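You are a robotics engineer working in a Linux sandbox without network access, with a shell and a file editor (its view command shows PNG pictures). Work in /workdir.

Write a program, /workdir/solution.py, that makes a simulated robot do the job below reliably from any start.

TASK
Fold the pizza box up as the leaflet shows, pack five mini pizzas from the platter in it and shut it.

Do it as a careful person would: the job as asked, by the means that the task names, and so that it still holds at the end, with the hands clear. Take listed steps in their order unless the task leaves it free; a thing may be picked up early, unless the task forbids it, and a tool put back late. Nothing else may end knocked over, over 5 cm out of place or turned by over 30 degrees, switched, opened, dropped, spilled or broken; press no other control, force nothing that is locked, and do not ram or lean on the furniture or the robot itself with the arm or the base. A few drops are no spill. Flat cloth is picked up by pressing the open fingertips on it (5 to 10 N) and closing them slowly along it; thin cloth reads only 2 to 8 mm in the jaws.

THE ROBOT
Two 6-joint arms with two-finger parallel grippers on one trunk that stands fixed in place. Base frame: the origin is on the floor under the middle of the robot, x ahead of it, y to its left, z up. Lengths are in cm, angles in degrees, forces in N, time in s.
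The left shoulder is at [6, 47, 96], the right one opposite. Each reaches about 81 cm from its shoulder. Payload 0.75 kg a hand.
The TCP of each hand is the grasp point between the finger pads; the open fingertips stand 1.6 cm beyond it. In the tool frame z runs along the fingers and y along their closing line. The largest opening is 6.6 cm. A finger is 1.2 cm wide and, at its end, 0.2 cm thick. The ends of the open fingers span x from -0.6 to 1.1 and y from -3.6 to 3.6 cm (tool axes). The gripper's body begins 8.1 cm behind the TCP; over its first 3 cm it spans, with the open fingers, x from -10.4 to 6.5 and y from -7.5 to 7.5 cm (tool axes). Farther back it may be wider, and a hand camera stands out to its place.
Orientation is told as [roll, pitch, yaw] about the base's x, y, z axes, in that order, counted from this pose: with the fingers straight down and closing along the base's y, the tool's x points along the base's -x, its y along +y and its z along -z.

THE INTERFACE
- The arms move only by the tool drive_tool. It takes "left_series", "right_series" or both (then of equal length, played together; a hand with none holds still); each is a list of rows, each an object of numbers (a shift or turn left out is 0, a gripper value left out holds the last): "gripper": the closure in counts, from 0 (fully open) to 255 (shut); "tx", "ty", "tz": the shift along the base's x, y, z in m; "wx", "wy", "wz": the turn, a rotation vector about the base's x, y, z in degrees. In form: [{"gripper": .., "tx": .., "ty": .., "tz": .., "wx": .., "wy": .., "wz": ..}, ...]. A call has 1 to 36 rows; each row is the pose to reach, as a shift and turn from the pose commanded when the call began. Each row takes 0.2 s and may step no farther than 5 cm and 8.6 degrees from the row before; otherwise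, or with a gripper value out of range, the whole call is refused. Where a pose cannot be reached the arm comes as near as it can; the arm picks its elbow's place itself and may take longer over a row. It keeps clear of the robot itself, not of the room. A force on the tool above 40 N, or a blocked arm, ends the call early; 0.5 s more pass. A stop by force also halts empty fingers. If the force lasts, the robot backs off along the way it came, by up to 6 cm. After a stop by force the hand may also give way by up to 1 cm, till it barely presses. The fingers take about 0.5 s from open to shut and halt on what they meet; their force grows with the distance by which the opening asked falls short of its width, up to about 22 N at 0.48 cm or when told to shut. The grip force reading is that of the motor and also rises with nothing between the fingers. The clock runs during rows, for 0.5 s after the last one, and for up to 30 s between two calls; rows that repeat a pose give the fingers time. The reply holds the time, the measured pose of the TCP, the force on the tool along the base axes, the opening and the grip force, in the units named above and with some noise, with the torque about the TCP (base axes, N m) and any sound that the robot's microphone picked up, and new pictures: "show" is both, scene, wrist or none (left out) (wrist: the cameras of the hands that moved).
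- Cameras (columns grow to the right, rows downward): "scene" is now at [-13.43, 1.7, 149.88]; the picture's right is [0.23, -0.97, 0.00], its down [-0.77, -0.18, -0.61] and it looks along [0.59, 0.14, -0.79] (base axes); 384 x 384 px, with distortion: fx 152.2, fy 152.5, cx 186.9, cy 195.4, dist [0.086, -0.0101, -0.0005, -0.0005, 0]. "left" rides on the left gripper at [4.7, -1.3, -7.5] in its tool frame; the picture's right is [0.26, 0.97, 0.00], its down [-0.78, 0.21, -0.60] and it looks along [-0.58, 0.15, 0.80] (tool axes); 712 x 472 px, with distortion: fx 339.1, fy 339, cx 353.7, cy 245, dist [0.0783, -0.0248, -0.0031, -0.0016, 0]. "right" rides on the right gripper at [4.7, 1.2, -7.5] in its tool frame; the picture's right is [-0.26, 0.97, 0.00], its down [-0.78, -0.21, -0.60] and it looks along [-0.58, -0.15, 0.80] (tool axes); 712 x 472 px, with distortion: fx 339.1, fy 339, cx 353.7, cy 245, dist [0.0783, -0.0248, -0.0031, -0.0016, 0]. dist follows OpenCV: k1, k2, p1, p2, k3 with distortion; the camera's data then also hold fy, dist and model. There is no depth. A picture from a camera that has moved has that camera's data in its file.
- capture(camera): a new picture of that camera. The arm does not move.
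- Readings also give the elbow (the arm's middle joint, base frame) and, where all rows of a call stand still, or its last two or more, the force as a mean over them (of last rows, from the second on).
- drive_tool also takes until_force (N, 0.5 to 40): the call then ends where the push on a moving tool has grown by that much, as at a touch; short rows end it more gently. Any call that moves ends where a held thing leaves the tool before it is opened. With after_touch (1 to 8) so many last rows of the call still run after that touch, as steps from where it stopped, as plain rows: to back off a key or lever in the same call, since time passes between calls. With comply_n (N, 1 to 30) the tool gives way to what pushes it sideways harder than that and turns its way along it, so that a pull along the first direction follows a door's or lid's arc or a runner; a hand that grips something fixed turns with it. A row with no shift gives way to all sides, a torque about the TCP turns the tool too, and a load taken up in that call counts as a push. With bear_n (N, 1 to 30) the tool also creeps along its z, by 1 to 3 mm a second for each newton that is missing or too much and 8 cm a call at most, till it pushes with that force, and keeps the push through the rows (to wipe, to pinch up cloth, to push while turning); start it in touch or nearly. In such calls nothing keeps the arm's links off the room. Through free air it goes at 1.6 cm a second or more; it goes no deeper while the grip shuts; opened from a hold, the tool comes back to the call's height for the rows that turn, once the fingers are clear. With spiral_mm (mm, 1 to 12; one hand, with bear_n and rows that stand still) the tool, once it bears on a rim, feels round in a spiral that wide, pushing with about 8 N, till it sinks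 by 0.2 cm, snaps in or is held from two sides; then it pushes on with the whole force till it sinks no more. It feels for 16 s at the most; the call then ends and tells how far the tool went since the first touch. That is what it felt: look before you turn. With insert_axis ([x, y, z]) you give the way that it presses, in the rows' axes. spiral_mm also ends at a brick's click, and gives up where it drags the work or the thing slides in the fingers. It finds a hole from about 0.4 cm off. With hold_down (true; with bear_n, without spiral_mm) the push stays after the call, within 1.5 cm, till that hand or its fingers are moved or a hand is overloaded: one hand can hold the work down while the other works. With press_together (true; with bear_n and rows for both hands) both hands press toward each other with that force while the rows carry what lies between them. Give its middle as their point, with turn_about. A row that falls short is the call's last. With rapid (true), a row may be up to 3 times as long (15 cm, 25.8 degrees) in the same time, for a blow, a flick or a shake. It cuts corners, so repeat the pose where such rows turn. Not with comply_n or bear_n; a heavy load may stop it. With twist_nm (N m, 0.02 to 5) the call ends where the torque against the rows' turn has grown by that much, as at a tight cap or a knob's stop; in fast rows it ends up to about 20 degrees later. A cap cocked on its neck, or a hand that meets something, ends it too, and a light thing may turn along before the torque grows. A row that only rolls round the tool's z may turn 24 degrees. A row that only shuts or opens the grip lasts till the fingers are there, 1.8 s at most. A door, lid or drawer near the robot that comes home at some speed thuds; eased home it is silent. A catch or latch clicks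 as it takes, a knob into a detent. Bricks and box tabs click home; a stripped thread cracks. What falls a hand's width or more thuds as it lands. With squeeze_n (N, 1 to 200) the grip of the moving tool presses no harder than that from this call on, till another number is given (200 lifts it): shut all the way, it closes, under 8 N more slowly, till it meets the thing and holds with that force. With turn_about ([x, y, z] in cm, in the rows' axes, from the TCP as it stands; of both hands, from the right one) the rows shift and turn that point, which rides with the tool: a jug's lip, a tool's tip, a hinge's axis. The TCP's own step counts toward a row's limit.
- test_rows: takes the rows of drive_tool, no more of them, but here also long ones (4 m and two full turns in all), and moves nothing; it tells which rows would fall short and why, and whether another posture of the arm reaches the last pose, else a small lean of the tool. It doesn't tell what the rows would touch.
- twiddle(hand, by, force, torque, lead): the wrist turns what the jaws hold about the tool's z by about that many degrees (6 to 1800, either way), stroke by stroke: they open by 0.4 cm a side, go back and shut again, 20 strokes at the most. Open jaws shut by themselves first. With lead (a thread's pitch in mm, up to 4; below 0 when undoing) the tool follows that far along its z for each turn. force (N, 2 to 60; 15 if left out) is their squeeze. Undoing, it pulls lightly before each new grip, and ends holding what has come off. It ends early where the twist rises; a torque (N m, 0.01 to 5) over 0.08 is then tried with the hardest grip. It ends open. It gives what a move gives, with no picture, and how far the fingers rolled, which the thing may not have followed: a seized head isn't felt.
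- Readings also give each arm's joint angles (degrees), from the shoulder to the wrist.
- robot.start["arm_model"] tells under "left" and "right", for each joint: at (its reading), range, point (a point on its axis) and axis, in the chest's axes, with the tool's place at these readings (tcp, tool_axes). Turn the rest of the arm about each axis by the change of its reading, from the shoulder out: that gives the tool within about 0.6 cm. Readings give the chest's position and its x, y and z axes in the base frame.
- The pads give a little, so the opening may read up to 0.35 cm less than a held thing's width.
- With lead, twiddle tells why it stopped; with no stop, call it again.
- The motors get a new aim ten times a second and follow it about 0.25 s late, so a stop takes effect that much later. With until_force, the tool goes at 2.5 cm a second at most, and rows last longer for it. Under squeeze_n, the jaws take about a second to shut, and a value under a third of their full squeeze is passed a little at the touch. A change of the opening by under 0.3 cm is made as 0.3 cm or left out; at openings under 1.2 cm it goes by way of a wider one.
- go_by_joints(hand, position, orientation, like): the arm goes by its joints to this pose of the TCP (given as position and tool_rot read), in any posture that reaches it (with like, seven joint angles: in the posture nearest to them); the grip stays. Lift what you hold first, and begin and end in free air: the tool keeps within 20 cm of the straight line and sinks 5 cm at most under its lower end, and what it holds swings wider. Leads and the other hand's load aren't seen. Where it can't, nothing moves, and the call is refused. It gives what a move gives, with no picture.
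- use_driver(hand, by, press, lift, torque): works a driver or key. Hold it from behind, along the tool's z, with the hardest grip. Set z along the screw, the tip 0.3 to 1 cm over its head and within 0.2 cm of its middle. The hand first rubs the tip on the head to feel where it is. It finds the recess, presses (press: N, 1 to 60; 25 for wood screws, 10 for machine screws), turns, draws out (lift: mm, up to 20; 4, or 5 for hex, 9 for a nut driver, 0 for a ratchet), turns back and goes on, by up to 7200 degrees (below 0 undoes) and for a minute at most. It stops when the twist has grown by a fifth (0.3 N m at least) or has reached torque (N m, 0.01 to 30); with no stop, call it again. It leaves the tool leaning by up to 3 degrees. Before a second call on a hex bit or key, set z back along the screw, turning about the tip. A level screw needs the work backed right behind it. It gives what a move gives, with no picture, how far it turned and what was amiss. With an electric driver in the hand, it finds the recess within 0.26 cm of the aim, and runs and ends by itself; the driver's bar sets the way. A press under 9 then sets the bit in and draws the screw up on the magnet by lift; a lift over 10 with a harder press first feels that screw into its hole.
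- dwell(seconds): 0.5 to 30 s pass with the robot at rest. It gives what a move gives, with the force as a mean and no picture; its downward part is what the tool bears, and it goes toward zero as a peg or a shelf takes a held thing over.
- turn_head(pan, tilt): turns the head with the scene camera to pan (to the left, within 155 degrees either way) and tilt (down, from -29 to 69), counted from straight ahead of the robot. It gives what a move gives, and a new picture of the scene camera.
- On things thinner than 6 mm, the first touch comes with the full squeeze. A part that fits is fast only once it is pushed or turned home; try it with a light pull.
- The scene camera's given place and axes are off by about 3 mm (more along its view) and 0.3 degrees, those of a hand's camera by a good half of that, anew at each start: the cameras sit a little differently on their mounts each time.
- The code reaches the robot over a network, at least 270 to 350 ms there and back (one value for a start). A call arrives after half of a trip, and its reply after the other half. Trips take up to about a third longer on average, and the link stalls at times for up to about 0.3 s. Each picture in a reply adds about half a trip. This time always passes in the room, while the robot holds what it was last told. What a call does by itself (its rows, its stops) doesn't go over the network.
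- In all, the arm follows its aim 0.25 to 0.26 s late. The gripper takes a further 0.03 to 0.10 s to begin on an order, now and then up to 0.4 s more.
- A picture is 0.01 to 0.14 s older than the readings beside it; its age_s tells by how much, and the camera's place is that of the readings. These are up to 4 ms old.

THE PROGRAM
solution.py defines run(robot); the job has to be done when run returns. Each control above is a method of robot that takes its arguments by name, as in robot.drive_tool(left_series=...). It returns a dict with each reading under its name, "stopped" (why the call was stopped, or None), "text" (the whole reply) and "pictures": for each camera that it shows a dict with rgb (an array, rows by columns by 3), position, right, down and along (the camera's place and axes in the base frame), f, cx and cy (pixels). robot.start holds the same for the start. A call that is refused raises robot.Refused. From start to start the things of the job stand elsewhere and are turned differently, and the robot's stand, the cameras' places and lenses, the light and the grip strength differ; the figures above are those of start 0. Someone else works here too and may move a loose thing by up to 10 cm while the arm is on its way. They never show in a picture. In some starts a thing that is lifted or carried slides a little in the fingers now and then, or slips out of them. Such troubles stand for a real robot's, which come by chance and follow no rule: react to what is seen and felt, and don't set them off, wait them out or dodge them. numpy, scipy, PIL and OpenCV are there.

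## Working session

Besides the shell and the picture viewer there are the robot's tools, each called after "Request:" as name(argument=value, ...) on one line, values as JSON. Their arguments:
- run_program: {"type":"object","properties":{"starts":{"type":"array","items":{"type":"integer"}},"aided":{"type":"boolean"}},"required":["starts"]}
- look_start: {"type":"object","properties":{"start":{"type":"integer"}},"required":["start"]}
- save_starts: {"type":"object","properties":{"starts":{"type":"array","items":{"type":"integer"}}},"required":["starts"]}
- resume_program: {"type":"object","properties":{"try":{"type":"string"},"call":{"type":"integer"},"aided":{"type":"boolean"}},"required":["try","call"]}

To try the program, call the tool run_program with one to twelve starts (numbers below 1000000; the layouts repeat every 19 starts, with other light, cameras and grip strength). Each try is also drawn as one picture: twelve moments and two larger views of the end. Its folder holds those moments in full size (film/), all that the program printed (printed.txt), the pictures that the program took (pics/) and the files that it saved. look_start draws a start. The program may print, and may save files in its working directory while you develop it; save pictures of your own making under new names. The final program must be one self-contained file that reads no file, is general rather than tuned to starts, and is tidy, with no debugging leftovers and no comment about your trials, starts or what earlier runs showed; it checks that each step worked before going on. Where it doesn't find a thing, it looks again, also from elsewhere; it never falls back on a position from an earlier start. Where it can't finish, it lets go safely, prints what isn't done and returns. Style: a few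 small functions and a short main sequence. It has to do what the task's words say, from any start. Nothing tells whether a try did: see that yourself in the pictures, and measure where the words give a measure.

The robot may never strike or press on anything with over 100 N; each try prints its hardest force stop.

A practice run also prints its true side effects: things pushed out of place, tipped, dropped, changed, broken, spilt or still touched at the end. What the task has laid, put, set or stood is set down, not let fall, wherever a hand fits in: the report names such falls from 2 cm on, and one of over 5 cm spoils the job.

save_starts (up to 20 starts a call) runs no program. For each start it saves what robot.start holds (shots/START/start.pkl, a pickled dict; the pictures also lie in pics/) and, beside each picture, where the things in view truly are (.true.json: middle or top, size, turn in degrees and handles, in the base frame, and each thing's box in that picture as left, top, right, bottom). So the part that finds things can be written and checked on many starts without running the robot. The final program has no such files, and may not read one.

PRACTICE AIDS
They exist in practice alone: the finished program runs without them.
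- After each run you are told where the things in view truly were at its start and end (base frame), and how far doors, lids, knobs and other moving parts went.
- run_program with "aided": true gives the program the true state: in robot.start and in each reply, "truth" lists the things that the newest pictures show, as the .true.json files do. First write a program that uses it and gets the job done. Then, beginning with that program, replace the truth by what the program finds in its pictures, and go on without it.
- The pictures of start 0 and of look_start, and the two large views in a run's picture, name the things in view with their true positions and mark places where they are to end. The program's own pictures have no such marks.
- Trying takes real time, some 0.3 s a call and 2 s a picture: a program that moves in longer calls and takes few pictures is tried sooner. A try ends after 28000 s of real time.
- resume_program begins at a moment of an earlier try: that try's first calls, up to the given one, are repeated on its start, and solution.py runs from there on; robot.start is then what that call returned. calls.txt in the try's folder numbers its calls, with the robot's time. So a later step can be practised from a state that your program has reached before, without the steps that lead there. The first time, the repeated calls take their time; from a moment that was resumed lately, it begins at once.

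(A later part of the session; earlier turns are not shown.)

```bash
cd /workdir; cat src/b_see.py
```

```text
# ---------------------------------------------------------------- the box

CARD = 0.3
TABLE = 74.0


def mirrored(points):
    return points + [(-u, v) for u, v in points[::-1]]


def make_panels():
    """name: (parent, a point of the crease, direction from the crease outward, outline), all in the flat blank."""
    panels = {
        'base': (None, (0, 0), (0, 0), mirrored([(9.65, -10.16), (9.65, 10.16)])),
        'front': ('base', (0, -10.16), (0, -1), mirrored([(9.75, -14.96), (9.75, -10.16)])),
        'top': ('front', (0, -14.96), (0, -1), mirrored([(9.3, -15.64), (9.3, -14.96)])),
        'inner': ('top', (0, -15.64), (0, -1), mirrored([(9.2, -20.2), (9.3, -15.64)])),
        'back': ('base', (0, 10.16), (0, 1), mirrored([(9.65, 10.16), (9.65, 14.96)])),
        'lid': ('back', (0, 14.96), (0, 1), mirrored([(9.2, 14.96), (9.2, 34.3)])),
        'flap': ('lid', (0, 34.3), (0, 1), mirrored([(8.75, 34.3), (7.6, 38.4)]))}
    for s, k in ((-1, '-'), (1, '+')):
        for name, parent, crease, out, outline in (
                ('side', 'base', (9.65, 0), (1, 0), [(9.65, -9.83), (14.45, -9.83), (14.45, 9.83), (9.65, 9.83)]),
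                ('front ear', 'side' + k, (0, -9.83), (0, -1), [(9.95, -15.75), (13.1, -15.75), (14.3, -13.95), (14.3, -9.83), (9.95, -9.83)]),
                ('back ear', 'side' + k, (0, 9.83), (0, 1), [(9.95, 9.83), (14.3, 9.83), (14.3, 13.5), (13.2, 15.35), (9.95, 15.35)]),
                ('wing', 'lid', (9.2, 26), (1, 0), [(9.2, 15.5), (10.4, 15.85), (11.5, 16.8), (12.4, 18.2), (13.15, 20.1), (13.15, 32.3), (9.2, 33.7)])):
            panels[name + k] = (parent, (s * crease[0], crease[1]), (s * out[0], out[1]), [(s * u, v) for u, v in outline[::s]])
    return panels


PANELS = make_panels()
NAMES = list(PANELS)
OUTLINES = [np.array(panel[3], float) for panel in PANELS.values()]
EDGES = [np.roll(outline, -1, 0) - outline for outline in OUTLINES]
OUTWARD = [np.c_[e[:, 1], -e[:, 0]] / np.linalg.norm(e, axis=1, keepdims=True) for e in EDGES]


def make_samples():
    """Points on the panels' outlines and on the two slots: panel, u, v, outward u, outward v, is a slot."""
    samples = [(0, s * u, -9.55, 0, 1, 1) for s in (-1, 1) for u in np.linspace(3.8, 6.8, 8)]
    for i in range(len(NAMES)):
        for corner, edge, out in zip(OUTLINES[i], EDGES[i], OUTWARD[i]):
            count = max(1, round(np.linalg.norm(edge) / 0.6))
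            samples += [(i, *(corner + edge * (k + 0.5) / count), *out, 0) for k in range(count)]
    return np.array(samples)


SAMPLES = make_samples()


def flat(v):
    return np.array([v[0], v[1], 0.0])


def family(names):
    """Indices of these panels and of all that hang on them."""
    names = set(names)
    for name, panel in PANELS.items():
        if panel[0] in names:
            names.add(name)
    return [NAMES.index(name) for name in names]


class Box:
    """Where the box is and how far each crease is folded."""
    outlines = OUTLINES

    def __init__(self, place, yaw, angles=None):
        self.place, self.yaw = np.array(place, float), wrapped(yaw)
        self.angles = dict(dict.fromkeys(NAMES[1:], 0.0), **(angles or {}))
        self.axes = rz(np.radians(yaw))

    def but(self, shift=(0, 0), turn=0.0, angles=None):
        return type(self)(self.place + flat(shift), self.yaw + turn, {**self.angles, **(angles or {})})

    def world(self, p):
        return self.place + np.asarray(p, float) @ self.axes.T

    def local(self, p):
        return (p - self.place) @ self.axes

    def hand(self, pose):
        """A hand's pose (TCP, axes, gap, push) taken from the box's axes to the base frame."""
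        p, axes, gap, push = pose
        return self.world(p), self.axes @ axes, gap, self.axes @ push

    def frames(self):
        """For each panel, the turn and shift that take points of the flat blank to the base frame."""
        turns, shifts = [self.axes], [self.place + UP * CARD / 2]
        for name, (parent, crease, out, _) in list(PANELS.items())[1:]:
            (c, s), e, h, i = cos_sin(self.angles[name]), flat(out), flat(crease), NAMES.index(parent)
            fold = np.eye(3) + (c - 1) * (np.outer(e, e) + np.outer(UP, UP)) + s * (np.outer(UP, e) - np.outer(e, UP))
            turns.append(turns[i] @ fold)
            shifts.append(shifts[i] + turns[i] @ (h - fold @ h))
        return np.array(turns), np.array(shifts)

    def point(self, name, p):
        """A point of a panel, given as in the flat blank, in the box's own axes."""
        return self.local(carry(self.frames(), [NAMES.index(name)], [p])[0])


class Platter(Box):
    """Where the platter is: a shape of one panel, with v along its length."""
    half = np.array([7.8, 12.5, 0])
    outlines = [np.array(mirrored([(half[0], -half[1]), (half[0], half[1])]))]

    def points(self, share=1.0):
        """Points all over it, or over so much of its middle."""
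        return self.world(square((0, 0), 1, 0.05).reshape(-1, 2) @ np.eye(2, 3) * self.half * share)


def carry(frames, panels, points):
    return np.einsum('nij,nj->ni', frames[0][panels], points) + frames[1][panels]


def first_hit(frames, eye, points):
    """The nearest panel on each ray from eye through a point (or -1), and the share of the way to the point."""
    nearest, which = np.full(len(points), np.inf), np.full(len(points), -1)
    for i, (turn, shift) in enumerate(zip(*frames)):
        start, ray = (eye - shift) @ turn, (points - eye) @ turn
        share = -start[2] / np.where(np.abs(ray[:, 2]) < 1e-9, 1e-9, ray[:, 2])
        outside = (start[:2] + share[:, None] * ray[:, :2]) @ OUTWARD[i].T - (OUTLINES[i] * OUTWARD[i]).sum(1)
        hit = (share > 0) & (share < nearest) & (outside.max(1) < 0.17)
        nearest[hit], which[hit] = share[hit], i
    return which, nearest


# ---------------------------------------------------------------- seeing

SILHOUETTE, OVERLAP, SLOT, CREASE = range(4)
CAMERA_PLAY = 0.4, 0.2
CELL, HALF = 0.5, 90
GRID = np.stack(np.meshgrid(np.arange(-20, 100, CELL), np.arange(-80, 110, CELL), indexing='ij'), -1)
CELLS = GRID @ np.eye(2, 3) + UP * TABLE


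def camera_of(picture):
    u, _, v = np.linalg.svd(np.array([picture['right'], picture['down'], picture['along']]).T)
    return u @ v, np.array(picture['position'], float)


def unit(v):
    return v / (np.linalg.norm(v, axis=-1, keepdims=True) + 1e-9)


class View:
    """A picture and the pose of its camera. Its layers are tan-ness, log brightness and 'not the robot'."""

    def __init__(self, picture, axes, eye):
        self.picture, self.axes, self.eye = picture, axes, eye
        rgb = cv2.GaussianBlur(picture['rgb'].astype(np.float32), (0, 0), 0.8)
        total = rgb.sum(2) + 25
        tan, bright = (rgb[..., 0] - rgb[..., 2]) / total, np.percentile(total, 85)
        self.grey = np.percentile(tan[total > 0.7 * bright], 10)
        robot = (total < 0.45 * bright) & (tan < self.grey + 0.06) | (total < 0.17 * bright)
        self.layers = np.dstack([tan, np.log(total), ~robot]).astype(np.float32)
        self.card = np.clip((tan - self.grey - 0.07) / 0.03, -1, 1) * ~robot

    def project(self, points, nudge=np.zeros(6)):
        """Pixels of points; nudge turns and shifts the camera. Points outside its field go far off."""
        c, pic = (points - self.eye - nudge[3:]) @ rotation(nudge[:3]) @ self.axes, self.picture
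        x, y = c[..., 0] / np.maximum(c[..., 2], 0.01), c[..., 1] / np.maximum(c[..., 2], 0.01)
        r2 = np.minimum(x * x + y * y, 3.0)
        k1, k2, p1, p2, k3 = pic['dist']
        gain = 1 + r2 * (k1 + r2 * (k2 + r2 * k3))
        return np.stack([pic['f'] * (x * gain + 2 * p1 * x * y + p2 * (r2 + 2 * x * x)) + pic['cx'],
                         pic['fy'] * (y * gain + 2 * p2 * x * y + p1 * (r2 + 2 * y * y)) + pic['cy']], -1)

    def from_above(self, image, height, grid=GRID):
        """The image laid on a level plane."""
        pixels = self.project(np.dstack([grid, np.full(grid.shape[:2], height)])).clip(-9, 9999).astype(np.float32)
        return cv2.remap(image, pixels[..., 0], pixels[..., 1], cv2.INTER_LINEAR)


def visible_edges(view, box, nudge=np.zeros(6)):
    """The samples of the box's outline that the view should show: their panel, point, pixel, normal and kind."""
    frames, eye = box.frames(), view.eye + nudge[3:]
    panel, slot = SAMPLES[:, 0].astype(int), SAMPLES[:, 5] > 0
    point = np.c_[SAMPLES[:, 1:3], np.zeros(len(panel))]
    out, face = np.einsum('nij,nj->ni', frames[0][panel, :, :2], SAMPLES[:, 3:5]), frames[0][panel, :, 2]
    along, ray = np.cross(face, out), unit(carry(frames, panel, point) - eye)
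    across = unit(np.cross(along, ray))
    across *= np.where((across * out).sum(1) < 0, -1, 1)[:, None]
    facing = (face * ray).sum(1)
    point[:, 2] = CARD / 2 * np.where(slot, -np.sign(facing), np.sign((across * face).sum(1)))
    place = carry(frames, panel, point)
    inside, (beyond, share), farther = first_hit(frames, eye, place - across * 0.4)[0], \
        first_hit(frames, eye, place + across * 0.45), first_hit(frames, eye, place + across * 0.9)[0]
    depth = (share - 1) * np.linalg.norm(place - eye, axis=1)
    level = (beyond >= 0) & (np.abs(depth) < 0.5) & ((frames[0][beyond, :, 2] * face).sum(1) > 0.94)
    kind = np.select([slot, level, (beyond < 0) & (farther < 0)], [SLOT, CREASE, SILHOUETTE], OVERLAP)
    pixel = view.project(place, nudge)
    normal = unit(view.project(place + along * 0.1, nudge) - pixel)[:, ::-1] * [1, -1]
    normal *= np.sign((normal * (view.project(place + across * 0.1, nudge) - pixel)).sum(1))[:, None]
    seen = (inside == panel) & (np.abs(facing) > 0.12) & ((kind != OVERLAP) | (beyond >= 0) & (depth > -0.8))
    seen &= (pixel > 3).all(1) & (pixel < np.array(view.layers.shape[1::-1]) - 4).all(1)
    return panel[seen], point[seen], pixel[seen], normal[seen], kind[seen]


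def match_edges(view, pixel, normal, kind, reach):
    """Seek each edge along its normal: how many pixels off it lies, how strong it is, and whether it is in sight."""
    span = np.arange(-reach - 8, reach + 9, dtype=np.float32)
    at = (pixel[:, None] + normal[:, None] * span[None, :, None]).astype(np.float32)
    tan, light, clear = cv2.remap(view.layers, at[..., 0], at[..., 1], cv2.INTER_LINEAR).transpose(2, 0, 1) if len(at) else np.zeros((3, 0, len(span)))
    middle = np.arange(8, len(span) - 8)

    def mean(layer, first, last):
        return np.mean([layer[:, middle + k] for k in range(first, last + 1)], 0)

    in_sight = np.minimum(mean(clear, -7, -3), mean(clear, 3, 7)) > 0.7
    step = (mean(tan, -3, -1) - mean(tan, 1, 3)) / 0.05 * np.clip((mean(tan, -7, -4) - mean(tan, 4, 7)) / 0.07, 0, 1)
    shade = np.abs(mean(light, -2, -1) - mean(light, 1, 2)) / 0.05
    slit = (np.minimum(mean(tan, -8, -6), mean(tan, 6, 8)) - mean(tan, -3, 3)) / 0.02
    groove = (np.minimum(mean(light, -8, -5), mean(light, 5, 8)) - mean(light, -2, 2)) / 0.03
    score = np.choose(kind[:, None], [step, shade, slit, groove]) * in_sight
    best = np.argmax(np.minimum(score, 4 + 0.2 * score) * (1 - 0.4 * (span[middle] / (reach + 1)) ** 2), 1).clip(1, len(middle) - 2)
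    a, b, c = (score[np.arange(len(best)), best + k] for k in (-1, 0, 1))
    fine = np.clip(0.5 * (a - c) / np.minimum(a - 2 * b + c, -1e-6), -0.5, 0.5)
    return span[middle][best] + fine, b * (b >= np.maximum(a, c)), in_sight[:, reach]


class Fit:
    """Lays the box on some views. The unknowns: a nudge of each camera (6), of the box (3) and of the free creases."""

    def __init__(self, views, box, camera, pose, creases, reaches, ignore=()):
        self.views, self.start, self.creases = views, box, list(creases)
        self.prior = np.r_[np.tile(np.repeat([np.radians(camera[0]), camera[1]], 3), len(views)), pose[0], pose[0], pose[1], list(creases.values())]
        self.x, self.agreement, self.count = np.zeros(len(self.prior)), 0.0, 0
        self.covariance = np.diag(self.prior ** 2)
        for reach in reaches:
            self.refine(reach, family(ignore))
        self.nudges, self.box = self.unpack(self.x)

    def unpack(self, x):
        nudges, shift, (turn, *folds) = np.split(x, 6 * len(self.views) + np.array([0, 2]))
        return nudges.reshape(-1, 6), self.start.but(shift, turn, {n: self.start.angles[n] + d for n, d in zip(self.creases, folds)})

    def refine(self, reach, ignore):
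        kinds = [SILHOUETTE] if reach > 16 else [SILHOUETTE, SLOT] if reach > 8 else range(4)
        (nudges, box), parts = self.unpack(self.x), []
        for view, nudge in zip(self.views, nudges):
            edges = visible_edges(view, box, nudge)
            panel, point, pixel, normal, kind = (e[np.isin(edges[4], kinds) & ~np.isin(edges[0], ignore)] for e in edges)
            parts.append((panel, point, pixel, normal, kind, *match_edges(view, pixel, normal, kind, reach)))
        pixel, normal, kind, off, strength, in_sight = map(np.concatenate, list(zip(*parts))[2:])

        def misses(x):
            nudges, box = self.unpack(x)
            frames = box.frames()
            moved = np.vstack([view.project(carry(frames, *part[:2]), nudge) for view, nudge, part in zip(self.views, nudges, parts)])
            return ((moved - pixel) * normal).sum(1) - off

        x0, miss0 = self.x, misses(self.x)
        slope = np.array([(misses(x0 + d) - miss0) / d.sum() for d in np.diag(self.prior * 1e-3)]).T
        trust = (strength > 1) * np.array([1, 0.4, 1, 0.4])[kind] / (2.5 + reach / 5) ** 2
        for scale in np.maximum(reach / np.array([1, 2, 4, 4, 6, 6]), 1):
            miss = miss0 + slope @ (self.x - x0)
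            weight = trust / (1 + (miss / scale) ** 2) ** 2
            self.covariance = np.linalg.inv(slope.T @ (slope * weight[:, None]) + np.diag(self.prior ** -2))
            self.x = self.x - self.covariance @ (slope.T @ (weight * miss) + self.x / self.prior ** 2)
        expected = slope[in_sight & (kind == SILHOUETTE), nudges.size:nudges.size + 3]
        found = slope[in_sight & (kind == SILHOUETTE) & (strength > 1) & (np.abs(miss) < 2.2), nudges.size:nudges.size + 3]
        self.count = len(found)
        self.agreement = np.linalg.eigvals(np.linalg.solve(expected.T @ expected + np.diag([200, 200, 8]), found.T @ found)).real.min()

    @property
    def good(self):
        """Whether enough of the outline was found, for every way in which the box could be off."""
        return self.count >= 25 and self.agreement > 0.3

    def evidence(self, angles=None, names=NAMES):
        """How well the box lies on the views with these angles: by its area, and by the edges of the named panels."""
        box, score = self.box.but(angles=angles), 0.0
        for view, nudge in zip(self.views, self.nudges):
            edges = visible_edges(view, box, nudge)
            pixel, normal, kind = (e[np.isin(edges[0], family(names)) & (edges[4] != CREASE)] for e in edges[2:])
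            off, strength, in_sight = match_edges(view, pixel, normal, kind, 4)
            found = np.clip(strength / 2, 0, 1) * np.exp(-(off / 2.5) ** 2)
            score += cover(view, box, nudge) / 260 + np.where(kind == SILHOUETTE, found - 0.4, 0.6 * found - 0.2) @ in_sight
        return score


def cover(view, box, nudge):
    """The pixels of card that the box covers in a view, less the pixels of other things."""
    frames, mask = box.frames(), np.zeros(view.card.shape, np.uint8)
    for i, outline in enumerate(OUTLINES):
        rim = (outline[:, None] + EDGES[i][:, None] * np.linspace(0, 0.9, 10)[:, None]).reshape(-1, 2)
        pixels = view.project(carry(frames, [i] * len(rim), np.c_[rim, np.zeros(len(rim))]), nudge)
        cv2.fillPoly(mask, [np.round(pixels.clip(-9999, 9999) * 16).astype(np.int32)], 1, shift=4)
    return view.card[mask > 0].sum()


def track(views, box, unsure):
    """Refit the box in views of a hand camera; unsure gives the range of each crease that may have moved."""
    loose = {name: 5.0 for name, angle in box.angles.items() if abs(angle) > 3 and name not in unsure}
    fits = [Fit(views, box, CAMERA_PLAY, (1.5, 5), loose, reaches, unsure) for reaches in ((12, 8, 6, 4), (40, 24, 12, 8, 6, 4))]
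    fit, angles = max(fits, key=lambda f: f.count), {}
    for name, (low, high) in unsure.items():
        angles[name] = max(np.arange(low, high + 0.1, 2.0),
                           key=lambda a: fit.evidence({**angles, name: a}, [name]) - ((a - box.angles[name]) / (high - low) * 4) ** 2)
    return Fit(views, fit.box.but(angles=angles), CAMERA_PLAY, (0.5, 2), {**loose, **dict.fromkeys(unsure, 5.0)}, (8, 6, 4, 4))


def card_map(view):
    """The table from above: 1 where it looks like card, -1 where it is bare, 0 where it is hidden."""
    tan, light, clear = view.from_above(view.layers, TABLE + CARD).transpose(2, 0, 1)
    near = (clear > 0.9) & (np.abs(GRID - [42, 5]) < [20, 50]).all(-1)
    bare = np.percentile(tan[near & (light > np.median(light[near]) - 0.1)], 25)
    return (np.clip((tan - bare - 0.065) / 0.03, -1, 1) * (clear > 0.5)).astype(np.float32)


def shadow(box, eye, margin=0.0):
    """The box as seen from eye, on a square of grid cells round its place."""
    frames, image = box.frames(), np.zeros((2 * HALF + 1, 2 * HALF + 1), np.uint8)
    for i, outline in enumerate(box.outlines):
        corners = carry(frames, [i] * len(outline), np.c_[outline, np.zeros(len(outline))])
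        corners = eye + (corners - eye) * ((TABLE + CARD - eye[2]) / (corners[:, 2:] - eye[2]))
        cells = np.round(((corners - box.place)[:, 1::-1] / CELL + HALF) * 16).astype(np.int32)
        cv2.fillPoly(image, [cells], 1, shift=4)
    size = 2 * int(margin / CELL) + 1
    return cv2.dilate(image, cv2.getStructuringElement(cv2.MORPH_ELLIPSE, (size, size))).astype(np.float32)


def covers(box, eye, points, margin):
    """Which points of the table the box hides from eye."""
    cells = np.round((points - box.place)[..., :2] / CELL + HALF).astype(int).clip(0, 2 * HALF)
    return shadow(box, eye, margin)[cells[..., 0], cells[..., 1]] > 0


def crowds(box, platter):
    """Whether the platter lies in the box's place, or close to it."""
    return covers(box, box.place + UP * 999, platter.points(), 1.5).any()


def find_shape(seen, eye, boxes, within, least):
    """The one of these shapes, shifted by no more than within, that fits a map of the table best; None if none fits well enough."""
    best = least, None
    for box in boxes:
        inner, outer = shadow(box, eye), shadow(box, eye, 2.5)
        score = cv2.filter2D(seen, -1, (inner - 1.5 * (outer - inner)) / inner.sum(), borderType=cv2.BORDER_CONSTANT)
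        score *= np.linalg.norm(GRID - box.place[:2], axis=-1) < within
        if score.max() > best[0]:
            best = score.max(), box.but(GRID[np.unravel_index(score.argmax(), score.shape)] - box.place[:2])
    return best[1]


def square(centre, half, cell):
    """A grid of points on a square."""
    ticks = np.arange(-round(half / cell), round(half / cell) + 1) * cell
    return np.stack(np.meshgrid(centre[0] + ticks, centre[1] + ticks, indexing='ij'), -1)


def redness(view, height, grid):
    """How red the picture is on a level plane; card, wood and the table give about 0."""
    red, green, blue = view.from_above(view.picture['rgb'].astype(np.float32), height, grid).transpose(2, 0, 1)
    return (red - 2 * green + blue) / (red + green + blue + 25)


def find_pizzas(view, centre, half):
    """The places of the pizzas in a square round centre, clearest first: red discs with a paler ring all round."""
    grid, patch = square(centre, half, 0.25), square((0, 0), 4, 0.25)
    red, radius = redness(view, centre[2], grid), np.linalg.norm(patch, axis=-1)
    disc, ring = (radius > 0.7) & (radius < 1.9), (radius > 2.8) & (radius < 3.9)
    halves = [patch @ cos_sin(angle) > 0.5 for angle in range(0, 360, 60)]
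    score = np.min([cv2.filter2D(red, -1, (disc & h) / (disc & h).sum() - (ring & h) / (ring & h).sum()) for h in halves], 0)
    peaks = (score > 0.035) & (score == cv2.dilate(score, np.ones((25, 25))))
    return [np.array([*p, centre[2]]) for p in grid[peaks][np.argsort(-score[peaks])]]


def sauce_centre(view, place):
    """The exact middle of a pizza in a close view, or None if its sauce is not seen whole."""
    grid = square(place, 3.2, 0.05)
    red = cv2.GaussianBlur(redness(view, place[2], grid), (0, 0), 1)
    sauce = (red > 0.55 * np.percentile(red, 92)) & (np.linalg.norm(grid - place[:2], axis=-1) < 2.9)
    hull = cv2.convexHull(grid[sauce].astype(np.float32))
    middle, radius = cv2.minEnclosingCircle(hull)
    return np.array([*middle, place[2]]) if 1.6 < radius < 2.5 and cv2.contourArea(hull) > 2.6 * radius ** 2 else None
```

```bash
cd /workdir; cat src/e_job.py; cat dev/t_over.py; cat dev/harness.py
```

```text
# ---------------------------------------------------------------- the job

def about(angles, spread=10):
    """A guess that creases are near these angles."""
    return {name: (angle, angle - spread, angle + spread) for name, angle in angles.items()}


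SIDES = {'-': -1, '+': 1}
PIZZAS = 5
NICKS = (1.5, 14), (2.5, 20), (0, 15), (3.5, 13), (1, 22)
SPOTS = [(3.9, 4.8), (-3.9, 4.8), (0, 0.1), (3.9, -4.6), (-3.9, -4.6)]
ROLLED = about({'front': 90, 'top': 87, 'inner': 92, 'side-': 90, 'side+': 90, 'front ear-': 90, 'front ear+': 90}, 2)
SPRUNG = {'front': (52, 20, 80), 'top': (57, 10, 80), 'side-': (74, 60, 92), 'side+': (74, 60, 92), 'inner': (50, 0, 70),
          'front ear-': (74, 50, 100), 'front ear+': (74, 50, 100)}
OPEN_LID = [about({'back': back, 'lid': lid, 'flap': 52}, 12) for back, lid in ((50, 52), (46, 37), (74, 64), (24, 4))]


def leans(best):
    return best + np.array([0, 8, -8, 16, -16, 24, 32])


def look_at_flap(bench, arm, name):
    """Look at a flap from both its sides: from one alone, a low flap looks much like a high one."""
    crease, out = flap(name)[:2]
    bench.look(arm, crease, facing=heading(-out if out @ (crease - bench.box.local(arm.shoulder)) > -15 else out))


def nick(bench, arm, name, *also):
    """Leave a flat flap standing a little off the table; also names a crease that may share the bend."""
    def expect(lifted):
        bench.expect({name: (12, 7, 25) if lifted else (0, -3, 20), **{other: (3 * lifted, -2, 10) for other in also}})

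    def once(attempt):
        expect(False)
        bench.begin(arm, (nicking(name, lean, *NICKS[attempt % len(NICKS)]) for lean in (0, 4, -4, 10, -10)))
        bench.go_on(arm, 3)
        expect(arm.width > arm.gap + 0.4)

    bench.insist('lift the edge of the ' + name, lambda: bench.box.angles[name] >= 6.5, once, lambda: look_at_flap(bench, arm, name), 12)


def curl(bench, arm, name, least, top, lean):
    """Curl a flap, again and again, till it rests at least so far up."""
    def once(_):
        angle = bench.box.angles[name]
        rest = spring_back(curl_path(FLAPS[name][2], angle, top)[1][-1][2])
        bench.expect({name: (rest, min(angle - 6, 20), rest + 20)})
        bench.do(arm, (curling(name, angle, top, lean) for lean in leans(lean)))

    nick(bench, arm, name)
    bench.insist('fold the ' + name, lambda: bench.box.angles[name] >= least, once, lambda: look_at_flap(bench, arm, name), 8)


def raise_sides(bench):
    """Fold the sides well past upright, as they spring back. The front's edge is lifted first, while nothing is in the way."""
    nick(bench, bench.right, 'inner', 'top')
    bench.park(bench.right)
    curl(bench, bench.left, 'side-', 66, 150, 10)
    curl(bench, bench.left, 'side+', 66, 150, 0)


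def tuck_ear(bench, arm, name, least, top, lean):
    side, end = SIDES[name[-1]], 1 if 'back' in name else -1

    def once(attempt):
        angle, wall, farther = bench.box.angles[name], bench.box.angles['side' + name[-1]], min(top + 8 * attempt, 178)
        bench.hold(bench.other(arm), *((-7, 20, 38) if end > 0 else (6, 18, 37)))
        bench.expect({name: (spring_back(farther), min(angle - 6, 20), 110)})
        bench.do(arm, (tucking_ear(side, end, wall, angle, farther, lean) for lean in leans(lean)))

    bench.insist('tuck the ' + name, lambda: bench.box.angles[name] >= least, once, lambda: bench.look(arm, (side * 7, end * 7, 2), 16, 12))


def tuck_ears(bench):
    tuck_ear(bench, bench.left, 'back ear+', 86, 178, 20)
    tuck_ear(bench, bench.left, 'back ear-', 86, 178, 10)
    bench.park(bench.left, bench.right)
    tuck_ear(bench, bench.right, 'front ear-', 62, 145, 15)
    tuck_ear(bench, bench.right, 'front ear+', 62, 145, 30)


def raise_front(bench):
    def push_over(_):
        bench.hold(bench.left, 6, 18, 37)
        edge = bench.box.point('inner', [0, -20.2, 0]) - flap('front')[0]
        bench.expect({'front': (50, min(bench.box.angles['front'] - 4, 20), 70), 'top': (2, 0, 14)})
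        bench.do(bench.right, (stroking('front', heading([-edge[1], edge[2]]), 115, lean, 20, 6, 0.5) for lean in leans(0)))

    bench.insist('raise the front wall', lambda: bench.box.angles['front'] >= 40, push_over, lambda: bench.look(bench.right, (0, -12, 2), 20, 0), 6)


def roll_front(bench):
    """Roll the inner wall over the front ears. The left hand holds first one side upright, then the other, so that their ears get caught."""
    def clamp(side):
        bench.begin(bench.left, (clamping(side, lean) for lean in leans(25)))
        bench.go_on(bench.left)

    def roll(_):
        angles, bench.rig.heard = bench.box.angles, ''
        bench.expect(SPRUNG)
        clamp(1)
        bench.begin(bench.right, (rolling(angles['front'], angles['top'] + angles['inner'], lean) + seating(lean) for lean in range(0, 30, 4)))
        bench.go_on(bench.right, 2)
        clamp(-1)
        bench.go_on(bench.right)
        if not bench.repeat(bench.right, lambda: 0.6 < bench.right.width < 1.2):
            raise Trouble('the two walls are not together')
        bench.go_on(bench.right)
        bench.finish(bench.left)
        bench.expect(ROLLED, SPRUNG)
        ridge = np.array([-7, bench.box.local(bench.right.pose(bench.right.q)[0])[1] + 0.5, WALL + 0.2])
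        bench.begin(bench.left, (pressing(ridge, jaws(ACROSS, FORWARD, 38, lean)[0], 25, UP * 4 - FORWARD * 12) for lean in (5, 10, 15)))
        bench.go_on(bench.left)
        bench.go_until(bench.right, lambda: 'click' in bench.rig.heard)
        bench.park(bench.left)
        if 'click' in bench.rig.heard:
            bench.expect(ROLLED)

    bench.park(*bench.rig.arms)
    bench.move_box(bench.home.but((PACK_X - bench.home.place[0], -6)), 1.5, 8)
    bench.insist('roll the front wall', lambda: bench.box.angles['front'] > 82 and bench.box.angles['inner'] > 80, roll,
                 lambda: bench.look(bench.right, (0, -6, 2), 18, 12))
    bench.park(bench.right)


def raise_lid(bench):
    """Fold the lid's wings and flap while it still lies flat, and bring it up. The flap is left springy: that will hold the lid shut."""
    def lift(_):
        bench.hold(bench.right, -4, 15, 25)
        angle = bench.box.angles['back']
        bench.expect({'back': (21, min(angle - 4, 0), 50)})
        bench.do(bench.left, (raising_lid(angle, lean) for lean in leans(0)))

    curl(bench, bench.left, 'wing+', 88, 178, -15)
    curl(bench, bench.left, 'flap', 46, 109, 5)
    curl(bench, bench.left, 'wing-', 88, 178, 5)
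    bench.insist('raise the lid', lambda: bench.box.angles['back'] >= 12, lift, lambda: bench.look(bench.left, (0, 20, 4), 24))
    bench.park(*bench.rig.arms)


def pizzas_in_box(bench):
    """The places of the packed pizzas in the box's axes, from two views."""
    arm, target, packed = bench.right, np.array([-2.5, -2.5, 0]), []
    for view in bench.look(arm, target, 26, 10), bench.view(arm, target, 24, 10, bench.azimuth(arm, target) + 35):
        for place in map(bench.box.local, find_pizzas(view, bench.box.world([0, 0, CARD + PIZZA_HEIGHT]), 14)):
            if np.abs(place[:2]).max() < 8.5 and all(np.linalg.norm(place - other) > 3 for other in packed):
                packed.append(place)
    return packed


def free_spot(packed):
    """The next place in the box with room for a pizza and the fingers."""
    def room(spot):
        return min([0.3] + [np.linalg.norm(p[:2] - spot - [du, 0]) - need for p in packed for du, need in ((0, 5.4), (-3.1, 3), (3.1, 3))])

    others = [(u, v) for v in np.linspace(5.2, -4.8, 21) for u in np.linspace(4.4, -4.4, 23)]
    return np.array([*max(SPOTS + others, key=room), CARD + PIZZA_HEIGHT / 2])


def next_pizza(bench):
    """The rough place, in the box's axes, of the nearest pizza that is not yet packed."""
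    middle = np.array([42, -18, bench.box.place[2] + PLATTER_HEIGHT + PIZZA_HEIGHT])
    for attempt in range(5):
        if attempt == 1:
            bench.park(bench.right)
        view = bench.overview(attempt) if attempt < 3 else bench.view(bench.right, np.array([0, -20.0 * (attempt - 2), 0]), 30, 5, 20)
        found = [p for p in map(bench.box.local, find_pizzas(view, middle, 36)) if np.abs(p[:2]).max() > 11]
        if found:
            return min(found, key=np.linalg.norm) - UP * PIZZA_HEIGHT / 2
    raise Trouble('no more pizzas to be seen')


def close_sight(bench, source):
    """Go on toward a pizza and see where its middle truly is: on the platter, or lower down on the table. Also gives whether that is exact."""
    arm = bench.right
    picture = bench.go_on(arm)['pictures'][arm.name]
    view, rough = View(picture, *arm.camera(picture, arm.q)), bench.box.world(source)
    for place in sorted(find_pizzas(view, rough + UP * PIZZA_HEIGHT / 2, 12), key=lambda p: np.linalg.norm(p - rough))[:1]:
        ring = place[:2] + 3.6 * np.array([[cos_sin(a) for a in range(0, 360, 10)]])
        tan, _, clear = view.from_above(view.layers, bench.box.place[2] + PLATTER_HEIGHT, ring)[0].T
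        top = bench.box.place[2] + PIZZA_HEIGHT + PLATTER_HEIGHT * (np.median(tan[clear > 0.5]) > view.grey + 0.06)
        place = view.eye + (place - view.eye) * (top - view.eye[2]) / (place[2] - view.eye[2])
        exact = sauce_centre(view, place)
        return bench.box.local(place if exact is None else exact) - UP * PIZZA_HEIGHT / 2, exact is not None
    return None, False


def aim_at_pizza(bench, target):
    """Bring the open fingers just over a pizza, checking on the way that it is where they aim."""
    arm, source = bench.right, None
    for _ in range(7):
        aimed = next_pizza(bench) if source is None else source
        grip = bench.azimuth(arm, aimed) + 20
        bench.begin(arm, (moving_pizza(aimed, pointing(grip, tilt), target, pointing(82, tilt)) for tilt in range(10, 40, 5)))
        for tolerance in (1.2, 0.4):
            source, exact = close_sight(bench, aimed)
            if not exact or np.linalg.norm(source - aimed) > tolerance:
                break
        else:
            return
        bench.todo[arm] = []
    raise Trouble('no clear sight of a pizza')


def pack(bench):
    def one_more(_):
        aim_at_pizza(bench, free_spot(packed))
        for count in (2, 1):
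            bench.go_on(bench.right, count)
            if bench.right.width < 3.5:
                print('The pizza is not in the fingers.')
                return bench.let_go()

    def count():
        packed[:] = pizzas_in_box(bench)

    packed = []
    bench.move_box(bench.home, 1.5, 14)
    bench.insist('pack all the pizzas', lambda: len(packed) >= PIZZAS, one_more, count, 14, False)


def lid_angle(bench):
    return bench.box.angles['back'] + bench.box.angles['lid']


def tuck_lid(bench):
    """Swing the lid over with the left hand; the right takes it on and bends its flap in behind the front wall."""
    left, right, angles = bench.left, bench.right, bench.box.angles
    bench.expect(about({'back': 88, 'lid': 68}), *OPEN_LID)
    bench.begin(right, (pressing(np.array([0, -9.9, WALL]), pointing(85 - more, 55), 10, FORWARD * 10 + UP * 4) for more in (0, 10, 20)))
    bench.go_on(right)
    bench.begin(left, (swinging_lid(angles['back'], angles['lid'], azimuth) for azimuth in (-75, -65, -55)))
    bench.go_on(left)
    bench.finish(right)
    bench.go_on(left)
    bench.look(right, (0, -10, 4), 16, 40)
    bench.expect(about({'back': 88, 'lid': 88, 'flap': 88}), *OPEN_LID)
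    if lid_angle(bench) < 145:
        raise Trouble('the lid has not come over')
    bench.begin(right, (tucking_flap(lid_angle(bench), bench.box.angles['flap'], lean) for lean in leans(3)))
    bench.go_on(right)
    bench.begin(left, (backing(azimuth) for azimuth in (-80, -65)))
    bench.go_on(left)
    bench.finish(right)
    bench.park(left)


def shut(bench):
    """Tuck the lid in and, once it is seen to stay, press it home."""
    def look():
        bench.look(bench.right, (0, -6, 4), 20, 35)

    def once(_):
        if lid_angle(bench) < 162:
            tuck_lid(bench)
            look()
        if lid_angle(bench) >= 162:
            bench.expect(about({'back': 88, 'lid': 94, 'flap': 86}, 6), *OPEN_LID)
            bench.do(bench.right, (pressing(np.array([0, -7, WALL]), pointing(70, tilt), 5) for tilt in (30, 36)))

    bench.insist('shut the lid', lambda: lid_angle(bench) > 174, once, look, 5, False)


def tidy_up(bench):
    """If the platter was pushed aside, push the shut box out of its place and draw it back."""
    def push_box(_):
        way = bench.box.axes[:, 1]
        shift = way * next((d for d in range(1, 30) if not crowds(bench.box.but(way * d), home)), 30) + way
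        bench.push(bench.right, bench.box.world([0, -10.3, 2.5]), shift)
        bench.box = bench.box.but(shift)

    def draw_platter(attempt):
        first, last = (flat(bench.box.local(p.place)) + UP * (PLATTER_HEIGHT - CARD) for p in (bench.platter, home))
        bench.do(bench.right, (dragging(first, last + unit(last - first), axes, 14 + 2 * attempt) for axes in bench.upright(bench.right, first)))

    home = bench.platter_home
    if home:
        bench.insist('push the box aside', lambda: not crowds(bench.box, home), push_box, lambda: bench.search(30, 10), at_home=False)
        bench.find_platter()
        bench.insist('draw the platter back', lambda: np.linalg.norm(bench.platter.place - home.place) < 2.5, draw_platter,
                     bench.find_platter, at_home=False)


STEPS = lay_out, raise_sides, tuck_ears, raise_front, roll_front, raise_lid, pack, shut, tidy_up


def run(robot):
    bench, left_to_do = Bench(robot), list(STEPS)
    try:
        while left_to_do:
            left_to_do[0](bench)
            del left_to_do[0]
        bench.park(*bench.rig.arms)
    except Trouble as trouble:
        print('Stopped: %s. Not done: %s.' % (trouble, ', '.join(step.__name__.replace('_', ' ') for step in left_to_do) or 'clearing the hands'))
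        bench.let_go()
from newlib import *
from PIL import Image
def load(path):
    d=json.load(open(path+'.json')); d['rgb']=np.array(Image.open(path+'.png').convert('RGB')); return d
def pic_of(path):
    d=load(path); 
    if 'f' not in d: print(d.keys())
    return d
def topdown(v,scale=5,h=74.0):
    g=np.stack(np.meshgrid(np.arange(100,10,-1/scale),np.arange(70,-60,-1/scale),indexing='ij'),-1)
    im=np.ascontiguousarray(v.from_above(v.picture['rgb'].astype(np.float32),h,g).astype(np.uint8)[...,::-1])
    P=lambda x,y:(int((70-y)*scale),int((100-x)*scale))
    for x in range(20,100,20): cv2.line(im,P(x,70),P(x,-60),(255,255,0),1); cv2.putText(im,str(x),P(x,70),0,0.45,(0,0,255),1)
    for y in range(-60,70,20): cv2.line(im,P(100,y),P(10,y),(255,255,0),1); cv2.putText(im,str(y),P(11,y),0,0.45,(0,0,255),1)
    return im,P
if __name__=='__main__':
    ims=[]
    for f in sys.argv[1:]:
        pic=pic_of(f); v=View(pic,*camera_of(pic)); ims.append(topdown(v)[0])
    if len(ims)%2: ims.append(ims[0]*0)
    cv2.imwrite('/tmp/m.png',np.vstack([np.hstack(ims[i:i+2]) for i in range(0,len(ims),2)]))


# ================================================================ DEV HARNESS
import pickle, traceback, sys
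np.set_printoptions(precision=2, suppress=True, linewidth=200)
SHORT = {'left side': 'side-', 'right side': 'side+', 'left front ear': 'front ear-', 'right front ear': 'front ear+', 'left back ear': 'back ear-', 'right back ear': 'back ear+',
         'front wall': 'front', 'wall top': 'top', 'inner wall': 'inner', 'back wall': 'back', 'lid': 'lid', 'lid flap': 'flap', 'left lid wing': 'wing-', 'right lid wing': 'wing+'}
def _ab(n): return n.replace('front ear', 'fe').replace('back ear', 'be')
_plain_run = run
_out = []
def print(*a, **k):
    import builtins
    if not _out: _out.append(open('dev.txt', 'w'))
    builtins.print(*a, file=_out[0], flush=True)
    if str(a[0]).startswith(('END', 'Stopped', 'Traceback')): builtins.print(*a)
def run(robot):
    log = Log(robot, LIMIT); base = RESUME[1] if RESUME else 0; last = {}
    put0 = log.put
    def put(name, kw, rep):
        last['rep'] = rep; put0(name, kw, rep)
        if rep.get('stopped') or 'heard' in rep.get('text', '') or 'out of reach' in rep.get('text', ''):
            print('  #%d %s' % (base + log.n - 1, rep.get('stopped') or ''), *[l[:120] for l in rep['text'].split('\n') if 'heard' in l or 'out of reach' in l])
    log.put = put
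    def truth():
        T = last['rep'].get('truth') or []
        b = [np.array([*t['centre'][:2], t['yaw']]) for t in T if t['name'] == 'pizza box']
        return (b[0] if b else None), {SHORT[t['name'][10:]]: t['now'] for t in T if t['name'][10:] in SHORT}
    def state(bench):
        return dict(arms=[dict(vars(a)) for a in bench.rig.arms], heard=bench.rig.heard, todo=[bench.todo[a] for a in bench.rig.arms],
                    boxes=[b and (b.place, b.yaw, b.angles) for b in (bench.box, bench.home)], guesses=bench.guesses, step=last.get('step'),
                    more={k: v for k, v in vars(bench).items() if k not in ('robot', 'rig', 'left', 'right', 'box', 'home', 'guesses', 'todo')})
    def save(bench): pickle.dump(state(bench), open('st_%03d.pkl' % (base + log.n - 1), 'wb'))
    def show(bench, what):
        b, a = truth(); box = bench.box
        err = '' if b is None else 'err %.2f %.2f %.1f' % (*(box.place[:2] - b[:2]), wrapped(box.yaw - b[2]))
        pairs = ['%s %.0f/%s' % (_ab(n), v, '%.0f' % a[n] if n in a else '?') for n, v in box.angles.items()
                 if n in last.get('unsure', ()) or abs(v - a.get(n, v)) > 4]
        print('#%d %.0fs %s (%.1f %.1f %.0f) %s %s | %s' % (base + log.n - 1, last.get('clock', 0), what, *box.place[:2], box.yaw, err, last.get('fit', ''), ' '.join(pairs)), flush=True)
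        last['fit'] = ''
    def caller(): return [f.name for f in traceback.extract_stack()[:-2] if f.name not in ('<lambda>', 'insist')][-1]
    look0, search0, track0, insist0, calib0, fit0 = Bench.look, Bench.search, track, Bench.insist, calibrate, fit_arms
    def look(self, *a, **k):
        last['unsure'] = [n for g in self.guesses for n in g]
        log.note = dict(look=state(self), args=(a[0].name, a[1:]))
        try: return look0(self, *a, **k)
        finally: last['clock'] = last['rep'].get('clock', 0); show(self, caller()); save(self)
    def search(self, *a, **k):
        try: return search0(self, *a, **k)
        finally: show(self, 'search')
    def tracked(*a, **k):
        f = track0(*a, **k); last['fit'] = last.get('fit', '') + '[%d %.2f]' % (f.count, f.agreement); return f
    def calib(bench, arms):
        try: calib0(bench, arms)
        finally:
            show(bench, 'calibrated z %.2f' % bench.box.place[2]); save(bench)
            for a in arms: print('   ', a.name, np.degrees(a.error[:6]), a.error[6:9], np.degrees(a.error[9:]), a.softness[:, 1:3].ravel())
    def fitted(arms, sights, touches, box):
        before = [round(float((p + R @ lowest(R, 0))[2] - last['bench'].box.place[2] - CARD), 2) for p, R in (a.pose(q) for a, q in touches)]
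        r = fit0(arms, sights, touches, box); print('    misfit', ' '.join('%s%.1f' % (s[0].name[0], m) for s, m in zip(sights + touches, r[1])), before); return r
    Bench.look, Bench.search = look, search; globals().update(track=tracked, calibrate=calib, fit_arms=fitted)
    init0 = Bench.__init__
    def init(self, robot):
        init0(self, robot); last['bench'] = self
        if RESUME:
            s = pickle.load(open(RESUME[0] + '/st_%03d.pkl' % RESUME[1], 'rb'))
            for a, d, t in zip(self.rig.arms, s['arms'], s['todo']): vars(a).update(d); self.todo[a] = t
            self.box, self.home = [b and Box(*b) for b in s['boxes']]; self.guesses, self.rig.heard = s['guesses'], s['heard']; vars(self).update(s['more'])
    Bench.__init__ = init
    names = [s.__name__ for s in STEPS]
    first = names.index(RESUME[2]) if RESUME else 0
    def wrap(step):
        def go(bench):
            last['step'] = step.__name__; save(bench); print('== %s at #%d' % (step.__name__, base + log.n - 1), flush=True); step(bench)
        go.__name__ = step.__name__; return go
    globals()['STEPS'] = [wrap(s) for s in STEPS[first:names.index(UNTIL) + 1 if UNTIL else None]]
    try: _plain_run(log)
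    except Exception: print(traceback.format_exc())
    r = log.capture(camera='scene'); b, a = truth()
    print('END', b, ' '.join('%s %.0f' % (_ab(n), v) for n, v in a.items()))
    if globals().get('LOOK_AWAY'): robot.turn_head(pan=150, tilt=-20)
```

```bash
cd /workdir; cat src/c_moves.py | sed -n 1,140p; ls runs | tail -30; ls runs/071_start114 runs/071_start114/pics
```

```text
# ---------------------------------------------------------------- movements
# A pose is (TCP, tool axes, gap of the jaws, push of the fingertips), in the box's own axes.
# A movement is a list of stages. The hand flies to its first pose and then goes in straight lines.

SKIN = CARD / 2
WALL = 5.1
PIZZA_HEIGHT, PLATTER_HEIGHT = 1.55, 1.2
ROLL_AT = 5.0
PAD_GIVE = 0.008
ACROSS, FORWARD = flat((1, 0)), flat((0, -1))
BETWEEN_TIPS = np.array([0.3, 0, TIP])
FLAPS = {'side-': ((-9.65, 5), FORWARD, 4.8), 'side+': ((9.65, 7), FORWARD, 4.8), 'front': ((0, -10.16), ACROSS, 10.04),
         'inner': ((0, -15.64), ACROSS, 4.56), 'flap': ((0, 34.3), ACROSS, 4.1),
         'wing-': ((-9.2, 26), FORWARD, 3.95), 'wing+': ((9.2, 26), FORWARD, 3.95)}


def stage(*poses, step=1.0, turn=5.0, **options):
    return poses, step, turn, options


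def pose(point, axes, spot, gap, push=NO_PUSH):
    """The pose that puts a spot of the tool at a point."""
    return point - axes @ spot, axes, gap, push


def jaws(out, along, rise, lean):
    """Tool axes that close along out, raised by rise, with the fingers leaning toward along; and the side of the outer finger."""
    (c, s), (lean_c, lean_s) = cos_sin(rise), cos_sin(lean)
    closing, fingers = out * c + UP * s, (out * s - UP * c) * lean_c + along * lean_s
    outer = 1 if np.cross(closing, fingers) @ along < 0 else -1
    return np.array([np.cross(outer * closing, fingers), outer * closing, fingers]).T, outer


def lowest(axes, gap, sides=(-1, 1)):
    """The lowest spot of the fingertips."""
    corners = np.array([(x, side * (gap / 2 + y), TIP) for x in (-0.2, 0.8) for y in (0, 0.25) for side in sides])
    height = corners @ axes[2]
    return corners[height < height.min() + 0.03].mean(0)


def pad(gap, side, lean):
    """The spot at the end of one finger's pad."""
    return BETWEEN_TIPS + [np.clip(lean / 10, -0.5, 0.5), side * gap / 2, 0]


def flap(name):
    """Where a crease is worked, the directions outward and along it, and the length of its flap."""
    crease, along, length = FLAPS[name]
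    return flat(crease) + UP * SKIN, flat(PANELS[name][2]), along, length


def wall_axes(out, angle):
    """The directions up a wall that is folded by angle, and away from its outer face."""
    c, s = cos_sin(angle)
    return out * c + UP * s, out * s - UP * c


def folded(name, point, **angles):
    return Box((0, 0, 0), 0, angles).point(name, point)


def spring_back(angle):
    """About where a crease comes to rest after it was folded so far."""
    return 0.56 * (angle - 10)


def pressing(point, axes, force, away=UP * 8):
    """Press on a point with shut fingers; then leave."""
    def at(shift, push=NO_PUSH):
        return pose(point + shift, axes, lowest(axes, 0), 0, push)

    return [stage(at(UP * 6.5), at(UP * 0.7), at(UP * 0), at(UP * 0, -UP * force)),
            stage(at(UP * 0), at(UP * 0.7), at(away), step=2)]


def dragging(first, last, axes, force):
    """Press open fingertips on the card and slide them, and the card with them, from one point to another."""
    def at(point, lift, push=NO_PUSH):
        return pose(point + UP * (CARD + lift), axes, lowest(axes, OPEN), OPEN, push)

    slide = [at(point, 0, force * (0.7 * unit(last - first) - UP)) for point in (first, last, last, last)]
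    return [stage(at(first, 8), at(first, 0.7), at(first, 0), at(first, 0, -UP * force)),
            stage(*slide, step=1.2),
            stage(at(last, 0, -UP * force), at(last, 0), at(last, 0.7), at(last, 8), step=2)]


def shoving(points, axes, gap=0.0, force=6):
    """Slide the fingertips along a row of points, pushing an edge ahead of them; force is how hard they bear on the table."""
    def at(point, lift, push=NO_PUSH):
        return pose(point + UP * lift, axes, lowest(axes, gap), gap, push)

    first, last = points[0], points[-1]
    slide = [at(b, 0, force * (0.7 * unit(b - a) - UP)) for a, b in zip(points, points[1:])]
    return [stage(at(first, 8), at(first, 0.7), at(first, 0), at(first, 0, -UP * force)),
            stage(*slide, *slide[-1:] * 2, at(last, 0), at(last - unit(last - points[-2]) * 0.7, 0.5), at(last, 8), step=1.2)]


def nicking(name, lean, start, squeeze):
    """Break the crease of a flap that lies flat: one fingertip holds the card down, the other pad lifts the edge by friction.

    The pad starts as if the flap were already up by start degrees, so that it does not wedge on the table.
    """
    crease, out, along, length = flap(name)
    behind = 6.15 - length

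    def at(a, press, short=0.0, gap=None, lift=0.0):
        edge = np.array([behind, -SKIN]) + np.dot((length, SKIN), wall_axes(np.array([1, 0, 0]), a))[::2]
        axes, outer = jaws(out, along, heading(edge), lean)
        gap = gap or np.linalg.norm(edge) - 0.1
        point = crease - out * (behind + 0.1) + UP * (SKIN + lift - PAD_GIVE * press)
        return pose(point, axes, lowest(axes, gap, [-outer]), gap - short, -UP * press - out * np.interp(a, [0, 8], [4, 9]) * (short > 0))

    return [stage(*[at(start, 0, 0, OPEN, lift) for lift in (7, 1, 0)], at(start, 7, 0, OPEN), *[at(start, 7)] * 3),
            stage(*[at(start, press) for press in (13, 19, 24)], *[at(start + a, 24, 1.3) for a in (0, 0, 0, 1.5, 3)], squeeze_n=13),
            stage(*[at(a, 24, 1.3) for a in steps(start + 3, 40, 2)], squeeze_n=squeeze),
            stage(at(40, 10, 1.3)),
            stage(*[at(40, 6, 0, OPEN)] * 3, at(40, 0, 0, OPEN, 0.5), at(40, 0, 0, OPEN, 6), squeeze_n=200)]


def curl_path(length, angle, top, steepest=36):
    """One fingertip stays on the card behind a crease while the other pad sweeps the flap up to top.

    Gives how far behind the crease, and the rise of the closing line, the gap and the flap's angle along the way.
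    """
    def face(radius, a):
        c, s = cos_sin(a)
        return np.array([behind + radius * c + SKIN * s, radius * s - SKIN * c - SKIN])

    def rise_for(edge, depth):
        return heading(edge) - np.degrees(np.arcsin(min(depth / np.linalg.norm(edge), 1)))

    behind = min(6.15 - length * cos_sin(angle)[0] - SKIN * cos_sin(angle)[1], length + 0.5)
    rise = max(-2.5, rise_for(face(length, angle), max(length - behind * cos_sin(steepest)[1], 0.8)))
    depth, path, radius = face(length, angle) @ cos_sin(rise + 90), [], None
    for a in np.arange(angle, top + 0.5, 4):
        if radius is None:
            rise = max(rise, rise_for(face(length, a), depth))
            if rise > steepest and a - steepest < 58:
                break
            rise = min(rise, steepest)
069_start43
069_start46
069_start48
069_start49
069_start53
069_start55
069_start64
069_start7
070_start16
070_start26
070_start34
070_start37
070_start41
070_start43
070_start49
070_start55
070_start64
070_start7
071_start102
071_start103
071_start105
071_start107
071_start112
071_start114
071_start115
071_start116
071_start117
071_start118
071_start119
071_start120
runs/071_start114:
calls.txt
film
film.png
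pics
printed.txt
solution.py

runs/071_start114/pics:
000_left.json
000_left.png
000_right.json
000_right.png
000_scene.json
000_scene.png
006_scene.json
006_scene.png
008_left.json
008_left.png
011_left.json
011_left.png
014_left.json
014_left.png
017_left.json
017_left.png
020_left.json
020_left.png
022_scene.json
022_scene.png
024_left.json
024_left.png
027_left.json
027_left.png
030_left.json
030_left.png
033_left.json
033_left.png
036_left.json
036_left.png
038_scene.json
038_scene.png
040_left.json
040_left.png
043_left.json
043_left.png
046_left.json
046_left.png
049_left.json
049_left.png
052_left.json
052_left.png
054_scene.json
054_scene.png
```

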